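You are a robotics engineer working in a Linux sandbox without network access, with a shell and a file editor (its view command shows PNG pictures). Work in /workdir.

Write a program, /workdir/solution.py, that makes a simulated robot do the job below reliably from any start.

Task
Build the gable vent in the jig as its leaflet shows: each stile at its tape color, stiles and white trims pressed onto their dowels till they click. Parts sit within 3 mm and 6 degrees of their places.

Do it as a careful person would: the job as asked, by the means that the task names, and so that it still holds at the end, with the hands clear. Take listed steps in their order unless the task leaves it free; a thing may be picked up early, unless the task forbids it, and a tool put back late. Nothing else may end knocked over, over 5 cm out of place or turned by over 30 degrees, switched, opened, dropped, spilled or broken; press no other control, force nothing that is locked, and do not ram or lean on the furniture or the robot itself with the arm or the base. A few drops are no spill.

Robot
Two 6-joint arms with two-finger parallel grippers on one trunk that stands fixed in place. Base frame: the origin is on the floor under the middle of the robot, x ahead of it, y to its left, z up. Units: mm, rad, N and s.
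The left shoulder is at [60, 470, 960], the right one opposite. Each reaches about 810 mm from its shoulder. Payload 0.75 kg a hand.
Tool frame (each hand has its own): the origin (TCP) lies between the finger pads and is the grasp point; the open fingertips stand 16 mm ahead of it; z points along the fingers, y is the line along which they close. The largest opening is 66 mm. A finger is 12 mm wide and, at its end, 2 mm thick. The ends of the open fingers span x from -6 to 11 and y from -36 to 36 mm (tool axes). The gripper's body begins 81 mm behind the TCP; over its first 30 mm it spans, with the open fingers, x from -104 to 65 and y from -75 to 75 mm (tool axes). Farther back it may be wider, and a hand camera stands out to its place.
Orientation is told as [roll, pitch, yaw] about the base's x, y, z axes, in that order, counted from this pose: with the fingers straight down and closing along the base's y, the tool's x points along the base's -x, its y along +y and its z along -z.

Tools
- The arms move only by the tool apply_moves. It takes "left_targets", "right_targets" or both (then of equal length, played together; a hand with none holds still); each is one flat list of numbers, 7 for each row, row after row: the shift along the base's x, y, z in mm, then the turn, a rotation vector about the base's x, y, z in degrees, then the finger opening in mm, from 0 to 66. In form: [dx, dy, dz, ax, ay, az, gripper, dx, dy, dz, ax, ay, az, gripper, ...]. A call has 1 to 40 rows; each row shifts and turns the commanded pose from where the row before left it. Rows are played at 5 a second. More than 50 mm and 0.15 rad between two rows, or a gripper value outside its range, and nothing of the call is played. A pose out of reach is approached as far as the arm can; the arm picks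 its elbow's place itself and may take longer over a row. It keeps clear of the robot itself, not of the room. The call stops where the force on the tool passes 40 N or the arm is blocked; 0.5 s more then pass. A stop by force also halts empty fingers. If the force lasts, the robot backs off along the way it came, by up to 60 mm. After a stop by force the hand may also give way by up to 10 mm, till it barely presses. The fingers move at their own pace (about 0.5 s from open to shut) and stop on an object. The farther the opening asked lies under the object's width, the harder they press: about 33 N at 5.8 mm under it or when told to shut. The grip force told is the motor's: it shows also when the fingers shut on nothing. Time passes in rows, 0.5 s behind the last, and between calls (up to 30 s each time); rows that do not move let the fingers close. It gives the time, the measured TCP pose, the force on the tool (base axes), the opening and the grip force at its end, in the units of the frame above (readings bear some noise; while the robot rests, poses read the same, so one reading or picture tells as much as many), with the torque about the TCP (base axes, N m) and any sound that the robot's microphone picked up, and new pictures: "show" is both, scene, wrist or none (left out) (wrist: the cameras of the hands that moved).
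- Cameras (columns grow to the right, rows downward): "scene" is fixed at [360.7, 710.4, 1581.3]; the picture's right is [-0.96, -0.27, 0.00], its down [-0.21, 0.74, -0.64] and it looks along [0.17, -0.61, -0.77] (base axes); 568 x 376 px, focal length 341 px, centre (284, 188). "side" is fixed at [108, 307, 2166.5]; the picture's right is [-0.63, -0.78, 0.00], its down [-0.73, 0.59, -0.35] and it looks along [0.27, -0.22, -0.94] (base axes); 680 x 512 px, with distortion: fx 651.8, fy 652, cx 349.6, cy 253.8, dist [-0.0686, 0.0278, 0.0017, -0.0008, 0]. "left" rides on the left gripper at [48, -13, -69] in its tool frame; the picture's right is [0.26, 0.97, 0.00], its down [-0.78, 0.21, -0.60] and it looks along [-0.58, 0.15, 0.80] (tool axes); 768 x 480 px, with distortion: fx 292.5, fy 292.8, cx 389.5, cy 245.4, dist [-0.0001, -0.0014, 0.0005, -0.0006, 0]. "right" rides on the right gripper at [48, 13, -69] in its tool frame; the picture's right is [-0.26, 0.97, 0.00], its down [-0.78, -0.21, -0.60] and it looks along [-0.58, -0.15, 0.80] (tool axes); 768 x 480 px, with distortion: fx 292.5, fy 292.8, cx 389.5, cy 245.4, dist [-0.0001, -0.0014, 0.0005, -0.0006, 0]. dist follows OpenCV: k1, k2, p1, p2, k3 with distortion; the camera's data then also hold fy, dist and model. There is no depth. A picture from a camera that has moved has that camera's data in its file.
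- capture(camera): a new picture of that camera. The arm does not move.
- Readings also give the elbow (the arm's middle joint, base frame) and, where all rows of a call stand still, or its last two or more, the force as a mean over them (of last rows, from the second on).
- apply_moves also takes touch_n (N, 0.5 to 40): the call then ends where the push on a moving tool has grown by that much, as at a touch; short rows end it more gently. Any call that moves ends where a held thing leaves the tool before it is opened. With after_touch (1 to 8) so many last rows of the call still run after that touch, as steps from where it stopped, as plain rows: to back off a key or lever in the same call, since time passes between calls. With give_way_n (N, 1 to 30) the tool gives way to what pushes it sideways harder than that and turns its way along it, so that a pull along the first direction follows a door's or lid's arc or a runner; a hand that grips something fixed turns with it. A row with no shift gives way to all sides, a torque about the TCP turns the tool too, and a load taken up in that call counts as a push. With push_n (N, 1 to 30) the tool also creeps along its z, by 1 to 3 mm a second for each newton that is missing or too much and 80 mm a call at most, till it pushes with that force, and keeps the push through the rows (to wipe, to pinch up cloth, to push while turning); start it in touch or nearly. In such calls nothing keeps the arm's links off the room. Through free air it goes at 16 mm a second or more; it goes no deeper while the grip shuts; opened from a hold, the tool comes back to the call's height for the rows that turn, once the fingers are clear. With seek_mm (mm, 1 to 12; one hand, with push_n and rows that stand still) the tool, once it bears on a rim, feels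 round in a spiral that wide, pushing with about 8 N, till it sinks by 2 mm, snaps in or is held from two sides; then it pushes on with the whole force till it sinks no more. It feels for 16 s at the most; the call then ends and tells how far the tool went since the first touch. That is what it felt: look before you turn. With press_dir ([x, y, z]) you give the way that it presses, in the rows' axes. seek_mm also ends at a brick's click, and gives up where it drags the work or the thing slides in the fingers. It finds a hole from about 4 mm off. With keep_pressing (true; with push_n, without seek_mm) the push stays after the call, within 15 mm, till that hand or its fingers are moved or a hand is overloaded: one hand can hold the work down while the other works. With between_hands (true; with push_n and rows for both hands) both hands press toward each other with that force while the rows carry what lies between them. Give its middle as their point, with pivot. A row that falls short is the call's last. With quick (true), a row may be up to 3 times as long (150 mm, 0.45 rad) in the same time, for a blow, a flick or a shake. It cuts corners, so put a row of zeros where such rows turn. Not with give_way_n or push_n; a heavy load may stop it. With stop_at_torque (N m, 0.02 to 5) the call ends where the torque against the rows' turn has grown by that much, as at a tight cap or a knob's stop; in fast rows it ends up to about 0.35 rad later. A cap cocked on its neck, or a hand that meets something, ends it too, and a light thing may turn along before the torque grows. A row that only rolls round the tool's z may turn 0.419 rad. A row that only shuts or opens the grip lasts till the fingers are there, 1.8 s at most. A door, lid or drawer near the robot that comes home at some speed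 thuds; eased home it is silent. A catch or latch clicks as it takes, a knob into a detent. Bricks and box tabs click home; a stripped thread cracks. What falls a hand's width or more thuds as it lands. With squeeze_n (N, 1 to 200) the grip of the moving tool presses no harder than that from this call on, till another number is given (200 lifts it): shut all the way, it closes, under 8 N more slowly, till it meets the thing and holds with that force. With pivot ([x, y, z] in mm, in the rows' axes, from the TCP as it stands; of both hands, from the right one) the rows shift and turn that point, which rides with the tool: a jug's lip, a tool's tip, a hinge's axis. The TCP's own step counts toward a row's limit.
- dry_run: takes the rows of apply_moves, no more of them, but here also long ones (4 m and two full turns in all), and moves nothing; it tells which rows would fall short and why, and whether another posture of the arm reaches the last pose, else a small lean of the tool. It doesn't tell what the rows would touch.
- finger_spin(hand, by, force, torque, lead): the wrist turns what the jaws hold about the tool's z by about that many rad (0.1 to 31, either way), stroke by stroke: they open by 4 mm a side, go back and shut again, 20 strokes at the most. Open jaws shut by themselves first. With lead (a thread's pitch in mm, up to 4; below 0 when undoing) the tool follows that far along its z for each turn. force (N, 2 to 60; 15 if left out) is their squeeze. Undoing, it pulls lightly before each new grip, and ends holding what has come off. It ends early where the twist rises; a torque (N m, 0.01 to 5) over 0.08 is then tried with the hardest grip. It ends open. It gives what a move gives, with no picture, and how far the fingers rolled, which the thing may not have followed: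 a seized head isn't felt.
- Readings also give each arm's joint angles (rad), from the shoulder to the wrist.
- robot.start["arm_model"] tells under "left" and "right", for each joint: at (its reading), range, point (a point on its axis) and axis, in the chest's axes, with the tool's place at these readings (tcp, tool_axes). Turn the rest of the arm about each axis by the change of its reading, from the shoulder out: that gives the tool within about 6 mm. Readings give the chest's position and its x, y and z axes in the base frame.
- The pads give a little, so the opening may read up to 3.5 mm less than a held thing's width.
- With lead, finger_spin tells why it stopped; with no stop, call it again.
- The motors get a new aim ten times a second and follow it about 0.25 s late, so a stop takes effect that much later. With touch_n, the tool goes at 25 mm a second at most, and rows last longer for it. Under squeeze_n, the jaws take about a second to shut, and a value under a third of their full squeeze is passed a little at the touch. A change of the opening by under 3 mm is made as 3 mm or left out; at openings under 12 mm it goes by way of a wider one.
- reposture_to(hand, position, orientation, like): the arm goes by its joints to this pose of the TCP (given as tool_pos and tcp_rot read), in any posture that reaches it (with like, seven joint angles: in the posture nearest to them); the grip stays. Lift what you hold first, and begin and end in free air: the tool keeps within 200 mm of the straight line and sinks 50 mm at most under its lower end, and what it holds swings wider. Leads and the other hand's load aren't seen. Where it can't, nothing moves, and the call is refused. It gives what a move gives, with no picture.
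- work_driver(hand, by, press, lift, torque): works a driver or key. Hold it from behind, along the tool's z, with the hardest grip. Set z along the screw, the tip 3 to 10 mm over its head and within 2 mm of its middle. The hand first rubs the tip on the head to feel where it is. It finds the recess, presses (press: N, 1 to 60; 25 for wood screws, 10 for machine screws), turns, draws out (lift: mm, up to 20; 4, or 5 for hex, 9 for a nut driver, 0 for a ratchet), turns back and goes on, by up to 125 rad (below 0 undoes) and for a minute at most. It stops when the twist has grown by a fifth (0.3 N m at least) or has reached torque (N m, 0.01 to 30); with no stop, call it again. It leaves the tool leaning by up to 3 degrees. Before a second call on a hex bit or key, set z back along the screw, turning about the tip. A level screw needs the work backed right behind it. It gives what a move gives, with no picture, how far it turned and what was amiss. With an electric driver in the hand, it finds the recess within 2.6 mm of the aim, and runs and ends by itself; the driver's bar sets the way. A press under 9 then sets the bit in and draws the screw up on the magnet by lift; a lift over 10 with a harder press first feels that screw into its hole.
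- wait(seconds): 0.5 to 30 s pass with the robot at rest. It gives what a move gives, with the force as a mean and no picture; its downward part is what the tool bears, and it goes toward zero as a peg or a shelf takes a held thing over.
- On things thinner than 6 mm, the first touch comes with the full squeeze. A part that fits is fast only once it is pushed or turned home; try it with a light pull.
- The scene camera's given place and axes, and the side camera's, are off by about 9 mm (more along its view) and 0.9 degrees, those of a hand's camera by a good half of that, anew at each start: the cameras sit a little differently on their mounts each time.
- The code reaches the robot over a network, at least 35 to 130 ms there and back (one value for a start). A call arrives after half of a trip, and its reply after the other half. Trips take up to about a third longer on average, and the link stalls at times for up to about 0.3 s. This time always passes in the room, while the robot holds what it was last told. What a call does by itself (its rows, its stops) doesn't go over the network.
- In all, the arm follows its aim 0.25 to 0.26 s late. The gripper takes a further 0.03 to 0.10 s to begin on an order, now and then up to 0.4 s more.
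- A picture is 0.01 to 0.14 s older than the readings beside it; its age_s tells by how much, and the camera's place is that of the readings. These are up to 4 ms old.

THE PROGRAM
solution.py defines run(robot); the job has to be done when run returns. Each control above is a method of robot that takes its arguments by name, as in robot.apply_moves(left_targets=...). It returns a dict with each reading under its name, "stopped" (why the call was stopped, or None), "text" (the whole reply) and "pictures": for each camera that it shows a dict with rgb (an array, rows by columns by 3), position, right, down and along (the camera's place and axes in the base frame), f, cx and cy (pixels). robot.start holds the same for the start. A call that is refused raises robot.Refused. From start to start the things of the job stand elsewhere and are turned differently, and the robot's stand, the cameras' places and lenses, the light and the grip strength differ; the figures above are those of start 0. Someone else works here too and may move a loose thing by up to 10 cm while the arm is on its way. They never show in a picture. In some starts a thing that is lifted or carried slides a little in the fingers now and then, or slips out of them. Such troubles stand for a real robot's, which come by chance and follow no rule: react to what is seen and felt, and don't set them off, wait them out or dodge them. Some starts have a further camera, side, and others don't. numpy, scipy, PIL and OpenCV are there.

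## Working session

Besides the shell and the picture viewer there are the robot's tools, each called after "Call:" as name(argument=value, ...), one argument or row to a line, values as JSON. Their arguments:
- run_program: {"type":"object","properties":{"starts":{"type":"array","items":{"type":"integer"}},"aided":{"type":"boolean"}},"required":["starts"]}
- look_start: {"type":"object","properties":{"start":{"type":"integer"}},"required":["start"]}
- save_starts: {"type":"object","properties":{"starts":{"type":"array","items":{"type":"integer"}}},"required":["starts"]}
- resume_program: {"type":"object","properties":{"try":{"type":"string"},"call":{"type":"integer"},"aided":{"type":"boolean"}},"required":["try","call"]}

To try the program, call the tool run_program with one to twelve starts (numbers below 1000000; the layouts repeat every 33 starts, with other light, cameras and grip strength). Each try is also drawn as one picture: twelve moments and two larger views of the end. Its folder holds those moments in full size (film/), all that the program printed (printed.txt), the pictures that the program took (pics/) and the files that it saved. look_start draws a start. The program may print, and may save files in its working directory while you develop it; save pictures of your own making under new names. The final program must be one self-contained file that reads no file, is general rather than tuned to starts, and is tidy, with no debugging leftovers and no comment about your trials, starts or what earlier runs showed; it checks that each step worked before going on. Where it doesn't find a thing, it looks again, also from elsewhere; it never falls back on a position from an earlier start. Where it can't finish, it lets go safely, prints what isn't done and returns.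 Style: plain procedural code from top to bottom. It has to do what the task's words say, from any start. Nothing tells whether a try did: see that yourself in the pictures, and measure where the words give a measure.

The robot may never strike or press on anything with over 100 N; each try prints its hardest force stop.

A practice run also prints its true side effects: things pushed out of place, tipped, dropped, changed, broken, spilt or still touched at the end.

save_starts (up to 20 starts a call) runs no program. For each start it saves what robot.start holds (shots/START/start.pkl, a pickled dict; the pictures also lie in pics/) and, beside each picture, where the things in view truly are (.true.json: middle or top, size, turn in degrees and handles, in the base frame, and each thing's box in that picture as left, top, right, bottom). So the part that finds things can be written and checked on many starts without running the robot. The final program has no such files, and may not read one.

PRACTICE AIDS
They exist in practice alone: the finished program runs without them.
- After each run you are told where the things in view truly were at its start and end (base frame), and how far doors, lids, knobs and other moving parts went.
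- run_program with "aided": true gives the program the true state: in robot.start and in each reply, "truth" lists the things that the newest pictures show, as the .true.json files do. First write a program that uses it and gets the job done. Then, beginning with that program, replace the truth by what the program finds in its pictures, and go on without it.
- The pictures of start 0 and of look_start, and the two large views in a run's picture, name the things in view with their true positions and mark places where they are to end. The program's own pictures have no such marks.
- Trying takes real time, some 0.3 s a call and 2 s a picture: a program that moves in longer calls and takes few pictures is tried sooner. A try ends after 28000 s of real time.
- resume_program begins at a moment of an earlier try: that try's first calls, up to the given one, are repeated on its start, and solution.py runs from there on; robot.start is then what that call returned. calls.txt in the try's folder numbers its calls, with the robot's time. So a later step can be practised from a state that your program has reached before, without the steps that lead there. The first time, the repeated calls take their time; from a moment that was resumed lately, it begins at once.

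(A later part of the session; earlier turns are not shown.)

```bash
cd /workdir; cat dev/p7_find.py
```

```text
# ---------------------------------------------------------------- finding things

TABLE_AREA = (230.0, 900.0, -760.0, 760.0)
RACK_LOAD = ("slat",) * 5 + ("end board",) * 2


def edge_field(image, floor):
    """The edges of an image as doubled-angle vectors that level off at length 1."""
    gx, gy = (cv2.Sobel(image, cv2.CV_32F, *d, scale=0.125).reshape(image.shape[:2] + (-1,)) for d in ((1, 0), (0, 1)))
    a, b = (gx * gx - gy * gy).sum(2), 2 * (gx * gy).sum(2)
    return np.dstack([a, b]) / (np.hypot(a, b) + floor ** 2)[..., None]


def overhead(views, z, area, material, cell):
    """Edges and material on a level plane as seen from straight above, averaged over the views."""
    x, y = np.meshgrid(np.arange(area[0], area[1], cell), np.arange(area[2], area[3], cell))
    points = np.dstack([x, y, np.full_like(x, z)])
    total, weights = np.zeros(x.shape + (3,), np.float32), np.zeros(x.shape, np.float32)
    for view in views:
        pixels, depth = project(view, view.T, points)
        seen = cv2.erode(((sample(view.free, pixels) > 0.99) & (depth > 40)).astype(np.uint8), np.ones((3, 3)))
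        steep = (view.T[2, 3] - z) / np.linalg.norm(points - view.T[:3, 3], axis=2)
        weight = seen * ramp(steep, 0.3, 0.9) ** 2 * np.minimum(view.fx * cell / np.maximum(depth, 1), 1.5)
        if material == WOOD:
            stuff = sample(view.stuff[..., [WOOD, BLUE, GREEN]].sum(2).clip(0, 1), pixels)
            near = cv2.dilate(stuff, np.ones((3, 3)))
        else:
            near = sample(np.ascontiguousarray(view.stuff[..., WHITE]), pixels)
            light = sample(view.light, pixels)
            usual = cv2.GaussianBlur(light * near * seen, (0, 0), 45 / cell) / (cv2.GaussianBlur(near * seen, (0, 0), 45 / cell) + 1e-3)
            stuff = near * ramp(light - usual, 0.02, 0.25)
            near = cv2.dilate(stuff, np.ones((5, 5)))
        field = edge_field(sample(view.feature, pixels), 0.04) * near[..., None]
        total += np.dstack([field, stuff]) * weight[..., None]
        weights += weight
    return total / (weights + 0.05)[..., None]


def overhead_pattern(outlines, yaw, cell, blur):
    """What `overhead` should show for flat outlines turned by yaw, scaled to give about 1 for a full match."""
    turned = [o @ spin(EZ, yaw)[:2, :2].T / cell for o in outlines]
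    half = np.ceil(np.abs(np.vstack(turned)).max(0)).astype(int) + 8
    mask = np.zeros((2 * half[1] + 1, 2 * half[0] + 1), np.uint8)
    for o in turned:
        cv2.fillConvexPoly(mask, cv2.convexHull(((o + half) * 16).astype(np.int32)), 255, cv2.LINE_8, 4)
    mask = cv2.GaussianBlur(mask.astype(np.float32) / 255, (0, 0), 0.8)
    field = cv2.GaussianBlur(edge_field(mask, 0.2), (0, 0), blur)
    band = cv2.GaussianBlur(mask, (0, 0), blur) - cv2.GaussianBlur(mask, (0, 0), blur + 3)
    return np.dstack([field / np.linalg.norm(field, axis=2).sum(), band / np.abs(band).sum()]), half


def likely_moves(bodies, views, area, count, yaws=range(0, 180, 3), cell=2.5, blur=0.8):
    """Moves on the table that would bring these bodies, as one, to where the views show something like them."""
    centre = np.mean([middle_of(b)[:2] for b in bodies], 0)
    outlines = [carry(b.T, block)[:, :2] - centre for b in bodies for block in b.shape.blocks]
    z = np.mean([corners_of(b)[:, 2].max() for b in bodies])
    rim = np.linalg.norm(np.vstack(outlines), axis=1).max() + 10 * cell
    area = np.array(area) + rim * np.array([-1, 1, -1, 1])
    image = overhead(views, z, area, bodies[0].shape.material, cell)
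    found = []
    for yaw in yaws:
        pattern, half = overhead_pattern(outlines, yaw, cell, blur)
        score = cv2.matchTemplate(image, pattern, cv2.TM_CCORR)
        for row, column in np.argwhere((score == cv2.dilate(score, np.ones((9, 9)))) & (score > 0.15)):
            found.append((float(score[row, column]), area[0] + cell * (column + half[0]), area[2] + cell * (row + half[1]), yaw))
    best = []
    for score, x, y, yaw in sorted(found, reverse=True):
        if len(best) < count and all(np.hypot(x - b[1], y - b[2]) > 22 or abs((yaw - b[3] + 90) % 180 - 90) > 20 for b in best):
            best.append((score, x, y, yaw))
    return [(score, flat(x, y, 0, yaw) @ shift(-centre[0], -centre[1], 0)) for score, x, y, yaw in best]


def half_turn(bodies):
    centre = np.mean([middle_of(b) for b in bodies], 0)
    return shift(centre) @ spin(EZ, 180) @ shift(-centre)


def best_views(views, point, count=4):
    """The views that show a point from nearest."""
    rated = []
    for view in views:
        pixels, depth = project(view, view.T, point + 40 * np.vstack([np.eye(3)[:2], -np.eye(3)[:2], np.zeros(3)]))
        rated.append((sample(view.free, pixels[:, None])[:, 0] * (depth > 40)).mean() / np.linalg.norm(point - view.T[:3, 3]))
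    return [views[i] for i in np.argsort(rated)[::-1][:count] if rated[i] > 0]


def stuff_share(result, body, stuff):
    """Share of a body's edge points of one stuff that were found again."""
    hits = [e.hit[e.stuff == stuff] > 0.12 for e in result.edges if e.body is body]
    return np.concatenate(hits + [np.zeros(1)]).mean()


def face_share(views, body, others):
    """Share of a body's visible faces that the views show in its material."""
    shape, good = body.shape, []
    spots = shape.lo + (shape.hi - shape.lo) * (0.15 + 0.7 * np.array(
        [(x, y, z) for x in np.linspace(0, 1, 15) for y in (0, 0.5, 1) for z in (0, 0.5, 1)]))
    for view in views:
        points = carry(body.T, spots)
        for other in others:
            points = points[~hidden_by(other.shape.planes, carry(inv(other.T), view.T[:3, 3]), carry(inv(other.T), points))]
        if len(points):
            pixels, depth = project(view, view.T, points[:, None])
            stuff = sample(view.stuff[..., [WOOD, BLUE, GREEN] if shape.material == WOOD else [WHITE] * 3].max(2), pixels)
            good += list(stuff[(sample(view.free, pixels) > 0.99) & (depth > 15)] > 0.5)
    return np.mean(good) if good else 0.0


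def resting_poses(kind):
    """The ways in which a part can lie on the table, the usual one first."""
    shape = SHAPES[kind]
    rolls = {"slat": (90,), "end board": (90, 0)}.get(kind, (0, 90, -90) if "stile" in kind else (0, 90))
    poses = [spin(EX, roll) @ shift(-(shape.lo + shape.hi) / 2) for roll in rolls]
    return [shift(0, 0, TABLE_Z - corners_of(make_body(kind, T))[:, 2].min()) @ T for T in poses]


def overlap(a, b):
    """How deep (mm) the middle parts of two bodies reach into each other."""
    return -box_clearance(placed_balls(a.T, part_balls(a.shape)) * (1, 1, 1, 0.87), boxes_of([b]))


def search_part(world, kind, views, area, rests, count=3):
    """The best matches for a part of this kind, as (share of edges found, number found, pose)."""
    others = [b for b in standing(world) if b.solid]
    matches = []
    for rest in rests:
        part = make_body(kind, rest)
        for _, move in likely_moves([part], views, area, count + sum(p.shape.material == part.shape.material for p in world.parts) // 3):
            for T in [move @ rest] + [move @ half_turn([make_body(kind, rest)]) @ rest] * (kind in ("blue stile", "green stile", "end board")):
                part.T = T
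                near = best_views(views, middle_of(part))
                if not near or any(overlap(part, b) > 7 for b in others if b.kind not in ("frame", "leaflet")):
                    continue
                result = fit(near, [part], [tie(part, (6, 6, 6, 2, 2, 2))], (10, 6, 3, 1.5), others)
                share, found = support(result)
                tape = stuff_share(result, part, BLUE if kind == "blue stile" else GREEN) if "stile" in kind else 1.0
                faces = face_share(near, part, others)
                world.note("search", near[0], result, kind, middle_of(part), heading(part.T), _, share, found, tape, faces)  #dev
                if share > 0.55 and found > 60 and tape > 0.4 and faces > 0.8:
                    matches.append((share + 0.3 * tape, found, part.T))
    return sorted(matches, key=lambda m: -m[0])


def fit_rack(world, rack, load, views, widths=(10, 6, 3, 1.5)):
    """Fits the rack by the parts that stand in it. Gives the smallest and the mean share of their edges found."""
    ties = [tie(rack, (8, 8, 1.5, 0.5, 0.5, 4))] + [tie(p, (2.5, 0.6, 0.5, 1, 0.3, 0.5), to=rack) for p in load]
    ties += [view_tie(v) for v in views[1:]]
    others = [rack] + [b for b in standing(world, load + [rack]) if b.solid]
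    told = [v.T for v in views]
    result = fit(views, load, ties, widths, others)
    shares = [support(result, p)[0] for p in load]
    world.note("rack", views[0], result, rack.T[:3, 3], heading(rack.T), np.array(shares), result.total)  #dev
    for view, T in zip(views, told):
        view.T = T
    return np.array(shares)


def search_rack(world, rack, load, views, area):
    """Moves the rack and its load to where the views show them. Gives whether they were found."""
    group = load + [rack]
    start, best = [b.T for b in group], (0.0, [b.T for b in group])
    turn = half_turn(load)
    for _, move in likely_moves(load, views, area, 3):
        for way in (move, move @ turn):
            for body, T in zip(group, start):
                body.T = way @ T
            near = best_views(views, middle_of(rack))
            shares = fit_rack(world, rack, load, near) if near else np.zeros(1)
            if shares.min() > 0.4 and shares.min() + shares.mean() > best[0]:
                best = shares.min() + shares.mean(), [b.T for b in group]
    for body, T in zip(group, best[1]):
        body.T = T
    return best[0] > 0


def search_leaflet(world, views):
    """The leaflet's pose: where its white border stands out most, behind the frame."""
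    leaflet = make_body("leaflet")
    x, y, yaw = (a.ravel() for a in np.meshgrid(np.arange(120, 330, 10), np.arange(-300, 301, 10), np.arange(-120, -59, 4)))
    poses = np.tile(np.eye(4), (len(x), 1, 1))
    poses[:, :3, :3], poses[:, :3, 3] = turns(2, np.radians(yaw)), world.frame.T[:3, 3] + np.column_stack([x, y, 0 * x])
    rim = np.array([(u, v) for u in (-1, 1) for v in np.linspace(-0.9, 0.9, 7)] + [(u, v) for v in (-1, 1) for u in np.linspace(-0.9, 0.9, 7)])
    score = np.zeros(len(poses))
    for view in views:
        light = np.dstack([cv2.GaussianBlur(view.light, (0, 0), 2.5), view.stuff[..., WHITE], view.free])
        sides = []
        for grow in (-12, 12):
            up = 151 + rim[:, 1] * (151 + grow)
            spots = np.column_stack([rim[:, 0] * (210 + grow), 0.5 * up, 0.866 * up, 0 * up])
            pixels, depth = project(view, view.T, placed_balls(poses, spots)[..., :3])
            sides.append(sample(light, pixels) * (depth > 40)[..., None])
        inner, outer = sides
        score += ((np.clip(inner[..., 0] - outer[..., 0], -0.25, 0.25) + 0.2 * (inner[..., 1] - 1))
                  * (np.minimum(inner[..., 2], outer[..., 2]) > 0.99)).sum(1)
    leaflet.T = poses[np.argmax(score)]
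    near = best_views(views, middle_of(leaflet))
    result = fit(near, [leaflet], [tie(leaflet, (10, 10, 1, 1, 0.5, 4))], (14, 8, 5, 3, 2), [b for b in standing(world) if b.solid])
    world.note("leaflet", near[0], result, leaflet.T[:3, 3], heading(leaflet.T), score.max(), *support(result))  #dev
    return leaflet if support(result)[0] > 0.3 else None


# ---------------------------------------------------------------- getting to know the place

def look_from(world, arm, target, eye):
    """Takes a picture of the target from as near the wished place of the camera as the arm gets."""
    target = np.array(target, float)
    far = np.linalg.norm(eye - target)
    q = view_points(world, arm, target, (0.8 * far, 1.2 * far), (0, 60), 2500)
    miss = np.linalg.norm((tool_at(arm, q) @ arm.mount)[:, :3, 3] - eye, axis=1) + 12 * np.abs(q - arm.q).max(1)
    for goal in q[np.argsort(miss)[:5]]:
        corners = route(world, arm, goal)
        if corners is not None:
            for corner in corners:
                swing(world, arm, corner)
            break
    return take_view(world, arm)


def spot_frame(world, view, area, yaws):
    """Looks for the frame in one view. Gives the pose that the frame seems to have in it, or None."""
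    frame, best = make_body("frame", flat(0, 0, TABLE_Z, 0)), (0.0, None)
    told = view.T
    for _, move in likely_moves([frame], [view], area, 3, yaws, 4.0, 1.6):
        for yaw in (0, 180):
            frame.T, view.T = move @ flat(0, 0, TABLE_Z, yaw), told
            result = fit([view], [frame], [tie(view, (15, 4), about=carry(inv(told), frame.T[:3, 3]))], (20, 14, 8, 5, 3, 1.5, 1))
            share, count = support(result)
            tape = max(stuff_share(result, frame, BLUE), stuff_share(result, frame, GREEN))
            world.note("spot", view, result, frame.T[:3, 3], heading(frame.T), _, share, count, tape)  #dev
            if share > 0.55 and count > 150 and tape > 0.4 and result.total > best[0]:
                best = result.total, told @ inv(view.T) @ frame.T
    view.T = told
    return best[1]


def find_frame(world, arm):
    """Looks over the table till the frame shows."""
    side = 1 if arm.side == "left" else -1
    for x, y, back in ((500, 30, 130), (500, 30 + 120 * side, 60), (560, 30 - 100 * side, 200), (420, 30, 100), (540, 280 * side, 120)):
        view = look_from(world, arm, (x, y, TABLE_Z), np.array([x - back, y + 130 * side, TABLE_Z + 370]))
        seen = spot_frame(world, view, (x - 220, x + 220, y - 300, y + 300), range(0, 180, 4))
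        if seen is not None:
            world.frame.T = flat(seen[0, 3], seen[1, 3], TABLE_Z, heading(seen))
            return True
    return False


def learn_arm(world, arm, arms):
    """Measures an arm's errors from views of the frame in widely different postures."""
    centre = world.frame.T[:3, 3]
    options, chosen, views = view_points(world, arm, centre, (220, 340), (5, 48), 3000), [], []
    while len(views) < 6 and len(chosen) < 14:
        spread = np.linalg.norm((options[:, None] - np.array(chosen or [arm.q])) * (2, 2, 2, 1, 2, 1), axis=2).min(1)
        chosen.append(options[np.argmax(spread) if chosen else np.argmin(spread)])
        corners = route(world, arm, chosen[-1])
        if corners is None:
            continue
        for corner in corners:
            swing(world, arm, corner)
        view = take_view(world, arm)
        if len(views) < 2 or not sight_frame(world, view, (5, 2.5)):
            yaw = int(heading(world.frame.T))
            seen = spot_frame(world, view, np.repeat(world.frame.T[:2, 3], 2) + (-80, 80, -80, 80), range(yaw - 16, yaw + 17, 4))
            if seen is None:
                continue
            view.T = world.frame.T @ inv(seen) @ view.T
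            if not sight_frame(world, view, (5, 2.5)):
                continue
        views.append(view)
        calibrate(world, arms, move_frame=True)
    if len(views) < 4:
        raise Setback("the %s camera does not make out the frame" % arm.side)
    measure_fingers(arm, views[:4])
    calibrate(world, arms, move_frame=True)
    return views


def refresh(views):
    for view in views:
        view.T = tool_at(view.arm, view.q) @ view.arm.mount


def survey(world, arm, shuffle=0.0):
    """Pictures of an arm's side of the table."""
    side = 1 if arm.side == "left" else -1
    x, y = world.frame.T[:2, 3]
    near, far = y + side * 270, max(side * y + 400, 480) * side
    views = []
    for target, offset in (((x - 10, near), (-60, -110)), ((x + 70, near), (-30, 60)), ((x - 20, far), (-70, 110)),
                           ((x + 120, far), (-40, -40)), ((x + 40, (near + far) / 2), (-170, 0))):
        target = np.r_[target + shuffle * world.dice.normal(0, 60, 2), TABLE_Z + 20]
        views.append(look_from(world, arm, target, target + (offset[0], side * offset[1], 310)))
    return views


def find_loose(world, kind, views, area, count=1, every_way=False):
    """Adds up to so many parts of a kind that the views show lying about. Gives them."""
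    found = []
    for share, _, T in search_part(world, kind, views, area, resting_poses(kind)[:None if every_way else 1], count + 2):
        part = make_body(kind, T)
        if len(found) < count and all(overlap(part, other) < 7 for other in found):
            found.append(part)
    world.parts += found
    return found


def find_rack(world, views):
    rack = make_body("rack", flat(0, 0, TABLE_Z, 0))
    load = [make_body(kind, flat(0, 34 * k - 102, TABLE_Z + 6, 0)) for k, kind in enumerate(RACK_LOAD)]
    if search_rack(world, rack, load, views, TABLE_AREA):
        for part in load:
            part.rack = rack
        world.fixtures.append(rack)
        world.parts += load


def find_all(world, views):
    """Adds whatever is still missing from the picture of the table. Gives whether all is found now."""
    def missing(kind, count=1):
        return count - sum(b.kind == kind for b in world.fixtures + world.parts)

    if missing("rack"):
        find_rack(world, views)
    if missing("leaflet"):
        world.fixtures += filter(None, [search_leaflet(world, views)])
    loose = (("blue stile", 1), ("green stile", 1), ("long trim", 2), ("short trim", 2))
    for kind, count in loose:
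        for every_way in (False, True):
            if missing(kind, count):
                find_loose(world, kind, views, TABLE_AREA, missing(kind, count), every_way)
    return not any(missing(*each) for each in loose + (("rack", 1), ("leaflet", 1)))
```

```bash
cd /workdir; cat dev/p8_plan.py; cat dev/x6.py dev/xlib.py; cat tmp/t26.py
```

```text
# ---------------------------------------------------------------- where the parts go

def make_seat(kind, T, depth, clicks=False):
    """A place in the frame's axes. The part goes in along its own z, and is guided over the last `depth` mm."""
    return Bag(kind=kind, T=T, depth=depth, clicks=clicks, part=None, tries=0, snaps=0, pushes=0)


def leaflet_steps():
    """The seats, step by step; within a step the ones that others would hinder come first."""
    top, across = FRAME_H + STILE_H, spin(EZ, 90)
    slot = shift(0, 0, FRAME_H) @ spin(EY, -SLAT_LEAN) @ shift(0, 0, 4 * np.tan(np.radians(SLAT_LEAN))) @ across
    return [
        [make_seat(kind, shift(0, y, FRAME_H), 14.0, True) for kind, y in (("green stile", 79), ("blue stile", -79))],
        [make_seat("end board", shift(x, 0, FRAME_H) @ across, STILE_H) for x in (END_SLOT_X, -END_SLOT_X)],
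        [make_seat("slat", shift(x, 0, 0) @ slot, 57.5) for x in SLOT_X[::-1]],
        [make_seat("long trim", shift(0, y, top), DOWEL_H, True) for y in (DOWEL_Y, -DOWEL_Y)],
        [make_seat("short trim", shift(x, 0, top) @ across, DOWEL_H, True) for x in (END_SLOT_X, -END_SLOT_X)]]


def twins(kind):
    """Turns after which a part looks and fits the same."""
    middle = (SHAPES[kind].lo + SHAPES[kind].hi) / 2
    axes = [] if "stile" in kind else [EX, EY, EZ] if kind == "slat" else [EZ]
    return [np.eye(4)] + [shift(middle) @ spin(axis, 180) @ shift(-middle) for axis in axes]


# ---------------------------------------------------------------- ways to hold a part

def grasp_at(tip, approach, closing, width, cost):
    """The grasp with the fingertips at a point, and the same with the hand turned round."""
    return [(pose(np.column_stack([np.cross(y, approach), y, approach]), tip - FINGER_TIP * approach), width, cost)
            for y in (closing, -closing)]


def face_grasps(shape, closing, angles, step):
    """Grasps on two opposite faces; `closing` is the part's axis between them."""
    size, middle, up = shape.hi - shape.lo, (shape.lo + shape.hi) / 2, 3 - closing
    weight = 4.5e-6 * size.prod()
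    rows = []
    for angle in np.radians(angles):
        approach = np.sin(angle) * EX - np.cos(angle) * np.eye(3)[up]
        for depth in (28.0, 17.0) if size[up] > 40 and np.cos(angle) > 0.5 and closing == 1 else (min(28.0, size[up] - 4),):
            rise = -np.cos(angle) * (depth - size[up] / 2)
            length = min(30.0, (size[up] / 2 - rise * np.sign(np.cos(angle))) / max(abs(np.cos(angle)), 0.01))
            for x in np.arange(-6, 7) * step:
                tip = middle + (x + 0.5 * length * approach[0]) * EX + rise * np.eye(3)[up]
                strain = weight * abs(x) / (5.5 * length + 44)
                if max(abs(tip[0]), abs(x) + 0.5 * length * abs(approach[0])) < size[0] / 2 - 7 and strain < 0.9:
                    cost = 8 * strain ** 2 + abs(x) / 80 + (30 - length) / 20 + 0.6 * (depth < 20)
                    rows += grasp_at(tip, approach, np.eye(3)[closing], size[closing], cost)
    return rows


def dowel_grasps(shape):
    """Grasps on a dowel, which leave the hand free to lean any way."""
    rows = []
    for lo, hi in shape.boxes[1:]:
        for bearing in np.radians(np.arange(0, 360, 15)):
            for lean in np.radians([35, 50, 62]):
                level = np.array([np.cos(bearing), np.sin(bearing), 0])
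                approach = np.sin(lean) * level - np.cos(lean) * EZ
                tip = np.r_[(lo + hi)[:2] / 2, lo[2] + 1.5 + 5 * np.sin(lean)] + 4 * level
                strain = 4.5e-6 * (shape.hi - shape.lo).prod() * abs(tip[0]) * (abs(level[0]) / 60 + 1 / 260)
                if strain < 0.9:
                    rows += grasp_at(tip, approach, np.cross(EZ, level), 6.0, 4 + 8 * strain ** 2)
    return rows


def edge_grasps(shape):
    """Grasps across the diagonal between two long edges, with which the hand leans sideways too."""
    size, middle, rows = shape.hi - shape.lo, (shape.lo + shape.hi) / 2, []
    for roll in np.radians([-32, -24, 24, 32]):
        closing, inward = np.array([0, np.cos(roll), np.sin(roll)]), np.array([0, np.sin(roll), -np.cos(roll)])
        past = abs(np.sign(closing) * size @ inward) / 2 + 5
        for lean in np.radians([-55, -40, -20, 20, 40, 55]):
            approach = np.cos(lean) * inward + np.sin(lean) * EX
            for x in np.arange(-80, 81, 20):
                if abs(x) < size[0] / 2 - 20:
                    tip = middle + x * EX + (past / np.cos(lean) + 5 * np.tan(abs(lean))) * approach
                    rows += grasp_at(tip, approach, closing, np.abs(closing) @ size, 2 + (x / 45) ** 2 + 10 * (abs(roll) - 0.42))
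    return rows


def make_grasps(kind):
    shape = SHAPES[kind]
    step = 20.0 if shape.hi[0] > 100 else 18.0
    rows = face_grasps(shape, 1, list(range(-70, 71, 10)) + [90, -90, 120, -120, 150, -150, 180], step)
    rows += [(T, width, cost + 1) for T, width, cost in face_grasps(shape, 2, range(0, 360, 30), 2 * step)]
    rows += dowel_grasps(shape) + (edge_grasps(shape) if kind == "long trim" else [])
    T, width, cost = (np.array(column) for column in zip(*rows))
    keep = box_clearance(placed_balls(T, BODY_BALLS), boxes_of([make_body(kind)])) > 6
    return Bag(T=T[keep], width=width[keep], cost=cost[keep], on_edges=(np.abs(T[keep, 1, 1] * T[keep, 2, 1]) > 0.1), penalty=np.zeros((2, keep.sum())), passes=None)


def grasp_distances(grasps, T):
    return (np.linalg.norm(grasps.T[:, :3, 3] - T[:3, 3], axis=1)
            + 50 * np.linalg.norm(grasps.T[:, :3, :3] - T[:3, :3], axis=(1, 2)))


def grasps_of(world, kind):
    if kind not in world.grasps:
        world.grasps[kind] = make_grasps(kind)
    return world.grasps[kind]


# ---------------------------------------------------------------- planning the way from hand to hand

FINGER_GAP = 4.0
BACK_OFF = 45.0


def posture_cost(q):
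    room = leeway(q)
    return np.where(room > 0, 2.5 * ramp(-room, -0.22, 0) ** 2 + ramp(np.abs(q[..., 3]), 1.2, 2.9), np.inf)


def reach_cost(arm, tools, *others):
    """Joint readings and cost for tool poses from which the tool also has to glide to the other poses."""
    q = joints_for(arm, tools)
    cost = posture_cost(q)
    for other in others:
        beside = joints_for(arm, other)
        cost = np.where(np.abs(beside - q).max(-1) < 0.7, np.maximum(cost, posture_cost(beside)), np.inf)
    return q, cost


def hand_room(world, arm, q, openings, but):
    """Room round the empty hand and its arm; the hand's body counts as a little larger than it is."""
    room = np.zeros(len(q))
    for opening in np.unique(openings):
        hand = np.vstack([finger_balls(opening), BODY_BALLS + (0, 0, 0, 5)])
        for rows in np.array_split(np.flatnonzero(openings == opening), len(q) // 1500 + 1):
            room[rows] = room_clearance(world, arm_balls(arm, q[rows], hand), but) if len(rows) else 0
    return room


def resting_costs(world, arm, part, poses):
    """Cost of each grasp for taking the part up from, or setting it down at, each of these poses."""
    grasps = grasps_of(world, part.kind)
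    tools = np.array(poses)[:, None] @ grasps.T
    q, cost = reach_cost(arm, tools, shift(0, 0, 40) @ tools, tools @ shift(0, 0, -BACK_OFF))
    ok = np.isfinite(cost) & (tools[..., 2, 2] < -0.2) & (np.abs(tools[..., 2, 1]) < 0.6) & ~grasps.on_edges
    openings = np.broadcast_to(np.minimum(grasps.width + 2 * FINGER_GAP, WIDE_OPEN), ok.shape)[ok]
    room = np.full(ok.shape, -1.0)
    room[ok] = hand_room(world, arm, q[ok], openings, [part])
    return np.where(room > 0.3, cost + 1.5 * ramp(-room, -2.2, 0), np.inf)


def seating_costs(world, arm, part, seat):
    """For each grasp: the cost of seating the part, the twin to use and the height at which to let go."""
    grasps, place = grasps_of(world, part.kind), world.frame.T @ seat.T
    best = Bag(cost=np.full(len(grasps.T), np.inf), twin=np.zeros(len(grasps.T), int), height=np.zeros(len(grasps.T)))
    for k, twin in enumerate(twins(part.kind)):
        for height in (1.0, 4.0) if seat.clicks else np.arange(2, seat.depth - 18, 6):
            tools = place @ shift(0, 0, height) @ twin @ grasps.T
            q, cost = reach_cost(arm, tools, place @ shift(0, 0, seat.depth + 10) @ twin @ grasps.T, tools @ shift(0, 0, -BACK_OFF))
            cost += 2.5 * height / seat.depth
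            rows = np.flatnonzero((cost < best.cost) & (tools[:, :3, 2] @ place[:3, 2] < -0.2))
            rows = rows[hand_room(world, arm, q[rows], grasps.width[rows] + 6, [part]) > 1.0]
            best.cost[rows], best.twin[rows], best.height[rows] = cost[rows], k, height
    return best


def rough_hand(opening):
    fingers = [(0, side * (opening / 2 + 0.18 * (FINGER_TIP - z)), z, 6 + 0.24 * (FINGER_TIP - z))
               for side in (-1, 1) for z in (10, -4, -22, -46)]
    return np.vstack([fingers, BODY_BALLS[[0, 2, 4, 5, 7, 9, 10, 12]] + (0, 0, 0, 8)])


def find_passes(world, kind):
    """Which left grasp can take over from which right one, and at which poses of the part."""
    grasps, count = grasps_of(world, kind), 700
    x = world.frame.T[0, 3]
    poses = np.tile(np.eye(4), (count, 1, 1))
    poses[:, :3, :3] = Rotation.from_quat(world.dice.normal(size=(count, 4))).as_matrix()
    poses[:, :3, 3] = world.dice.uniform((x - 90, -120, 880), (x + 20, 120, 990), (count, 3))
    poses = poses @ shift(-(SHAPES[kind].lo + SHAPES[kind].hi) / 2)
    poses = poses[placed_balls(poses, part_balls(SHAPES[kind]))[..., 2].min(1) > 850]
    tools = poses[:, None] @ grasps.T
    fits = [(leeway(joints_for(arm, tools)) > 0.12) & (carry_tools(tools, -120)[..., 2] > 890) for arm in world.arms]
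    ways = fits[0].T.astype(np.float32) @ fits[1].astype(np.float32)
    hands = np.array([placed_balls(T, rough_hand(min(w + 20, WIDE_OPEN))) for T, w in zip(grasps.T, grasps.width)], np.float32)
    hands[..., :3] -= hands[..., :3].mean((0, 1))
    room = np.full(ways.shape, -1.0)
    for i in range(len(hands)):
        room[i, ways[i] > 1] = ball_clearance(hands[ways[i] > 1], hands[i]) if (ways[i] > 1).any() else []
    return Bag(poses=poses, fits=fits, cost=np.where(room > 6, 3 + 3 / np.maximum(ways, 1) + ramp(-room, -16, -6), np.inf))


def carry_tools(tools, z):
    return tools[..., :3, 3] + z * tools[..., :3, 2]


def free_places(world, part):
    """Poses in which the part could be set down on the table, clear of everything."""
    x, balls = world.frame.T[0, 3], part_balls(part.shape)
    poses = np.array([flat(x + dx, y, 0, yaw) @ rest for rest in resting_poses(part.kind)[:1]
                      for dx in (-80, -20, 40) for y in range(-540, 541, 60) for yaw in range(0, 360, 30)])
    spots = placed_balls(poses, balls)
    good = (box_clearance(spots, boxes_of(standing(world, [part]))) > 22) & (spots[..., 0].min(1) > x - 125)
    return world.dice.permutation(poses[good])[:260]


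def plan_ways(world, part, seat, by_table):
    """For each arm and grasp: what it costs to get the part seated from there, directly or after a change of grasp."""
    grasps = grasps_of(world, part.kind)
    if grasps.passes is None:
        grasps.passes = find_passes(world, part.kind)
    seating, holding = [seating_costs(world, arm, part, seat) for arm in world.arms], grasps.cost + grasps.penalty
    ways = Bag(seating=seating, direct=np.array([s.cost for s in seating]) + 2 * holding, regrasp=np.full(holding.shape, np.inf),
               move=np.full(holding.shape, "", object), choice=np.zeros(holding.shape, int))
    ways.cost = ways.direct.copy()

    def offer(a, move, costs):
        total = costs.min(1) + holding[a]
        better = total < ways.regrasp[a]
        ways.regrasp[a, better], ways.move[a, better], ways.choice[a, better] = total[better], move, costs.argmin(1)[better]
        ways.cost[a] = np.minimum(ways.direct[a], ways.regrasp[a])

    ways.places = free_places(world, part) if by_table else []
    resting = [resting_costs(world, arm, part, ways.places) for arm in world.arms] if len(ways.places) else None
    for _ in range(3):
        offer(0, "pass", grasps.passes.cost + ways.cost[1])
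        offer(1, "pass", grasps.passes.cost.T + ways.cost[0])
        if resting is not None:
            onward = np.min([(resting[a] + ways.cost[a]).min(1) for a in (0, 1)], 0)
            for a in (0, 1):
                offer(a, "set down", resting[a].T + onward + 4)
    return ways


def skewed_poses(part):
    """The part's pose and, with their costs, poses into which closing fingers would turn it on the table."""
    free = part.rack is None and "stile" not in part.kind and corners_of(part)[:, 2].max() < TABLE_Z + 24
    skews = (0, -14, 14, -27, 27) if free else (0,)
    centre = middle_of(part)
    return [shift(centre) @ spin(EZ, skew) @ shift(-centre) @ part.T for skew in skews], np.abs(skews) / 4.0


def plan_pick(world, parts, ways):
    """The cheapest way to take up one of the parts."""
    best = Bag(cost=np.inf)
    for part in parts:
        poses, extra = skewed_poses(part)
        for a, arm in enumerate(world.arms):
            costs = resting_costs(world, arm, part, poses) + ways.cost[a] + extra[:, None]
            k, g = np.unravel_index(np.argmin(costs), costs.shape)
            if costs[k, g] < best.cost:
                best = Bag(cost=costs[k, g], part=part, arm=arm, grasp=g, skew=heading(poses[k] @ inv(part.T)))
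    return best
def main(world):
    if not RESUME:
        world.frame=make_body('frame',flat(500,0,740,-90)); world.parts=[]; world.grasps={}; world.steps=leaflet_steps(); world.trying=[]
        get_to_know(world); mark(world,'known')
    for k,seat in enumerate([s for st in world.steps for s in st]):
        if not fill(world,seat): builtins.print('GAVE UP',k,seat.kind); return
        mark(world,f'seat{k}')
    for arm in world.arms: park(world,arm)
    builtins.print('DONE')

# ================= development helpers
import pickle, time, builtins
_LOG=open('log.txt','w',buffering=1)
def print(*a): builtins.print(*a,file=_LOG)
np.set_printoptions(precision=2, suppress=True, linewidth=200)
NAMES={'screen frame':'frame','blue taped stile':'blue stile','green taped stile':'green stile','cedar slat':'slat','slat rack':'rack','gable vent leaflet':'leaflet'}
def truth_list(t): return t['things'] if isinstance(t,dict) else t
def dev_world(robot):
    world=Bag(robot=robot,arms=[make_arm(s,robot.start) for s in('left','right')],dice=np.random.default_rng(0),snaps=0,log=[],n=0)
    world.truth=truth_list(robot.start['truth']) if robot.start.get('truth') else None
    world.note=make_note(world)
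    return world
def dump(world,name):
    w=Bag(**{k:v for k,v in vars(world).items() if k not in('robot','note')}); w.grasps={}
    pickle.dump(w,open(name,'wb'))
def overlay(view, res=None, bodies=(), sc=1.0, crop=None):
    im=view.rgb[:,:,::-1].copy()
    im=np.where(view.free[...,None]>0.99,im,im//2+np.array([40,0,0],np.uint8))
    im=cv2.resize(im,None,fx=sc,fy=sc,interpolation=cv2.INTER_CUBIC)
    es=[e for e in res.edges if e.view is view] if res is not None else [visible_edges(view,b,bodies) for b in bodies]
    for e in es:
        if not len(e.at): continue
        px=project(view,view.T,carry(e.body.T,e.at))[0]
        hit=getattr(e,'hit',np.ones(len(px)))
        for p,hh in zip(px,hit):
            q=(p+0.5)*sc-0.5
            cv2.circle(im,(int(q[0]*16),int(q[1]*16)),int(16*0.8),(255,255,0) if hh>0.12 else (255,0,255),-1,cv2.LINE_AA,4)
    if crop: im=im[int(crop[1]*sc):int(crop[3]*sc),int(crop[0]*sc):int(crop[2]*sc)]
    return im

import re
RESUME=None
class Counting:
    def __init__(s,r): s.r=r; s.n=0; s.start=r.start; s.Refused=r.Refused
    def __getattr__(s,k):
        def f(**kw):
            s.n+=1; r=getattr(s.r,k)(**kw)
            x=[l for l in r.get('text','').split('\n') if l and not re.match(r'(time|left_|right_|chest|left joints|right joints|truth)',l)] if k not in('capture','dry_run') else []
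            if x: print('  >>',s.n,' | '.join(x)[:260])
            return r
        return f
def mark(world,name):
    world.calls=world.robot.n; dump(world,name+'.pkl'); print('MARK',name,world.calls)
def make_note(world):
    def note(name,view,result,*more):
        world.n+=1
        print('  ',world.n,name,*[m if isinstance(m,str) else np.round(m,2) for m in more])
        cv2.imwrite(f'v{world.n:03d}_{name}.jpg',overlay(view,result))
    return note
def run(robot):
    robot=Counting(robot)
    if RESUME:
        world=pickle.load(open('/workdir/runs/'+RESUME+'.pkl','rb')); world.robot=robot; robot.n=world.calls; world.note=make_note(world)
    else: world=dev_world(robot)
    try: main(world)
    except Exception:
        import traceback; print(traceback.format_exc(limit=-4)); builtins.print('EXCEPTION')
    dump(world,'world.pkl')
def part_of(world,kind,k=0): return [p for p in world.parts if p.kind==kind][k]
def err6(A,B): D=inv(B)@A; return np.r_[D[:3,3],np.degrees(rotvec(D))].round(1)
def truth_now(world,kind):
    r=world.robot.capture(camera='scene')
    return [(np.round(t['centre']).tolist(),round(t['yaw']),np.round(t['foot_top_z']).tolist()) for t in truth_list(r.get('truth') or []) if NAMES.get(t['name'],t['name'])==kind]
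def save_view(v,name): pickle.dump(dict(rgb=v.rgb,T=v.T,free=v.free>0.5,side=v.arm.side,q=v.q,lens=v.arm.lens,opening=v.opening),open(name+'.pkl','wb'))
def xviews(world,arm,c,dist,tilts,n,name,sight=False):
    Q=view_points(world,arm,np.array(c,float),dist,tilts,3000); E=(tool_at(arm,Q)@arm.mount)[:,:3,3]; chosen=[0]
    for k in range(n-1): chosen.append(np.argmax(np.linalg.norm(E[:,None]-E[chosen],axis=2).min(1)))
    for k,i in enumerate(chosen):
        try: travel(world,arm,tool_at(arm,Q[i]))
        except Setback as e: print('skip',e); continue
        save_view(take_view(world,arm),f'{name}{k:02d}')
def dump_fit(world,part,starts,views,prior,anchors):
    B=[part,*anchors]+[b for b in standing(world,[part,*anchors]) if b.solid]
    pickle.dump(dict(bodies=[(b.kind,b.T) for b in B],anchors=len(anchors),starts=starts,prior=prior,views=[dict(rgb=cv2.imencode('.png',v.rgb)[1],T=v.T,free=np.packbits(v.free>0.5),side=v.arm.side,q=v.q,lens=v.arm.lens,opening=v.opening) for v in views]),open(f'f{world.n+1:03d}.pkl','wb'))
def gtxt(G,g):
    T=G.T[g]; tip=carry(T,(0,0,8)); return f"w{G.width[g]:.0f}x{tip[0]:.0f}a{np.degrees(np.arctan2(T[0,2],-T[2,2])):.0f}"
def seats(): return [(s.kind,s.T) for st in leaflet_steps() for s in st]
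exec(open('/workdir/dev/env.py').read())
NAMES={'screen frame':'frame','blue taped stile':'blue stile','green taped stile':'green stile','cedar slat':'slat','slat rack':'rack','gable vent leaflet':'leaflet'}
sys.path.insert(0,'/workdir/dev'); from layouts import layout
def true_world(s):
    d=ld(f'/workdir/shots/{s}/start.pkl'); W=Bag(arms=[make_arm(h,d) for h in('left','right')],dice=np.random.default_rng(0),grasps={},parts=[])
    W.fixtures=[make_zone((-400,180,-620,620,500,875),*[(-10,130,y-70,y+70,800,1010) for y in(-470,470)])]
    L=layout(s) if s!=30 else ld('/workdir/runs/017_start63/surveyed.pkl').truth
    for t in L:
        k=NAMES.get(t['name'],t['name']); b=make_body(k,flat(*t['centre'][:2],t['foot_top_z'][0],t['yaw'])@shift(0,-96.5*(k=='leaflet'),0))
        (W.fixtures if k in('frame','rack','leaflet') else W.parts).append(b)
        if k=='frame': W.frame=b
        if k in('slat','end board'): b.rack=True
    return W
def gtxt(G,g):
    T=G.T[g]; tip=carry(T,(0,0,8)); return f"w{G.width[g]:.0f}x{tip[0]:.0f}a{np.degrees(np.arctan2(T[0,2],-T[2,2])):.0f}"
if __name__=='__main__':
  for s in map(int,sys.argv[2:]):
    W=true_world(s); t=time.time(); out=[]
    for step in leaflet_steps():
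        for seat in step:
            P=[p for p in W.parts if p.kind==seat.kind and not p.placed]
            for tab in (False,True):
                ways=plan_ways(W,P[0],seat,tab); pk=plan_pick(W,P,ways)
                if pk.cost<12: break
            G=W.grasps[seat.kind]; p=P[0]
            if np.isfinite(pk.cost):
                p=pk.part; a=W.arms.index(pk.arm); g=pk.grasp; txt='LR'[a]+gtxt(G,g)+(f's{pk.skew:.0f}' if abs(pk.skew)>1 else ''); short='LR'[a]+'d'*int(G.width[g]==6)+'s'*int(abs(pk.skew)>1)
                while ways.move[a,g]!='seat':
                    if ways.move[a,g]=='pass': a,g=1-a,ways.choice[a,g]; txt+='>'; short+='>'
                    else:
                        p.T=ways.places[ways.choice[a,g]]; p.rack=None; k=plan_pick(W,[p],ways); a,g=W.arms.index(k.arm),k.grasp; txt+='_'; short+='_'
                    txt+='LR'[a]+gtxt(G,g); short+='LR'[a]+'d'*int(G.width[g]==6)
                txt+=f'h{ways.seating[a].height[g]:.0f}'
            else: txt=short='NOSEAT' if not np.isfinite(ways.cost).any() else 'NOPICK'
            out.append(f'{seat.kind[:2]} {pk.cost:.0f} {txt}' if sys.argv[1]=='v' else f'{short}{pk.cost:.0f}' if pk.cost>=8 else '.')
            p.T=W.frame.T@seat.T; p.placed=True
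    print(s,W.frame.T[:2,3],round(time.time()-t),'s',*out,sep=' | ' if sys.argv[1]=='v' else ' ')
  if sys.argv[1]=='v': print({k:len(g.T) for k,g in W.grasps.items()})
```

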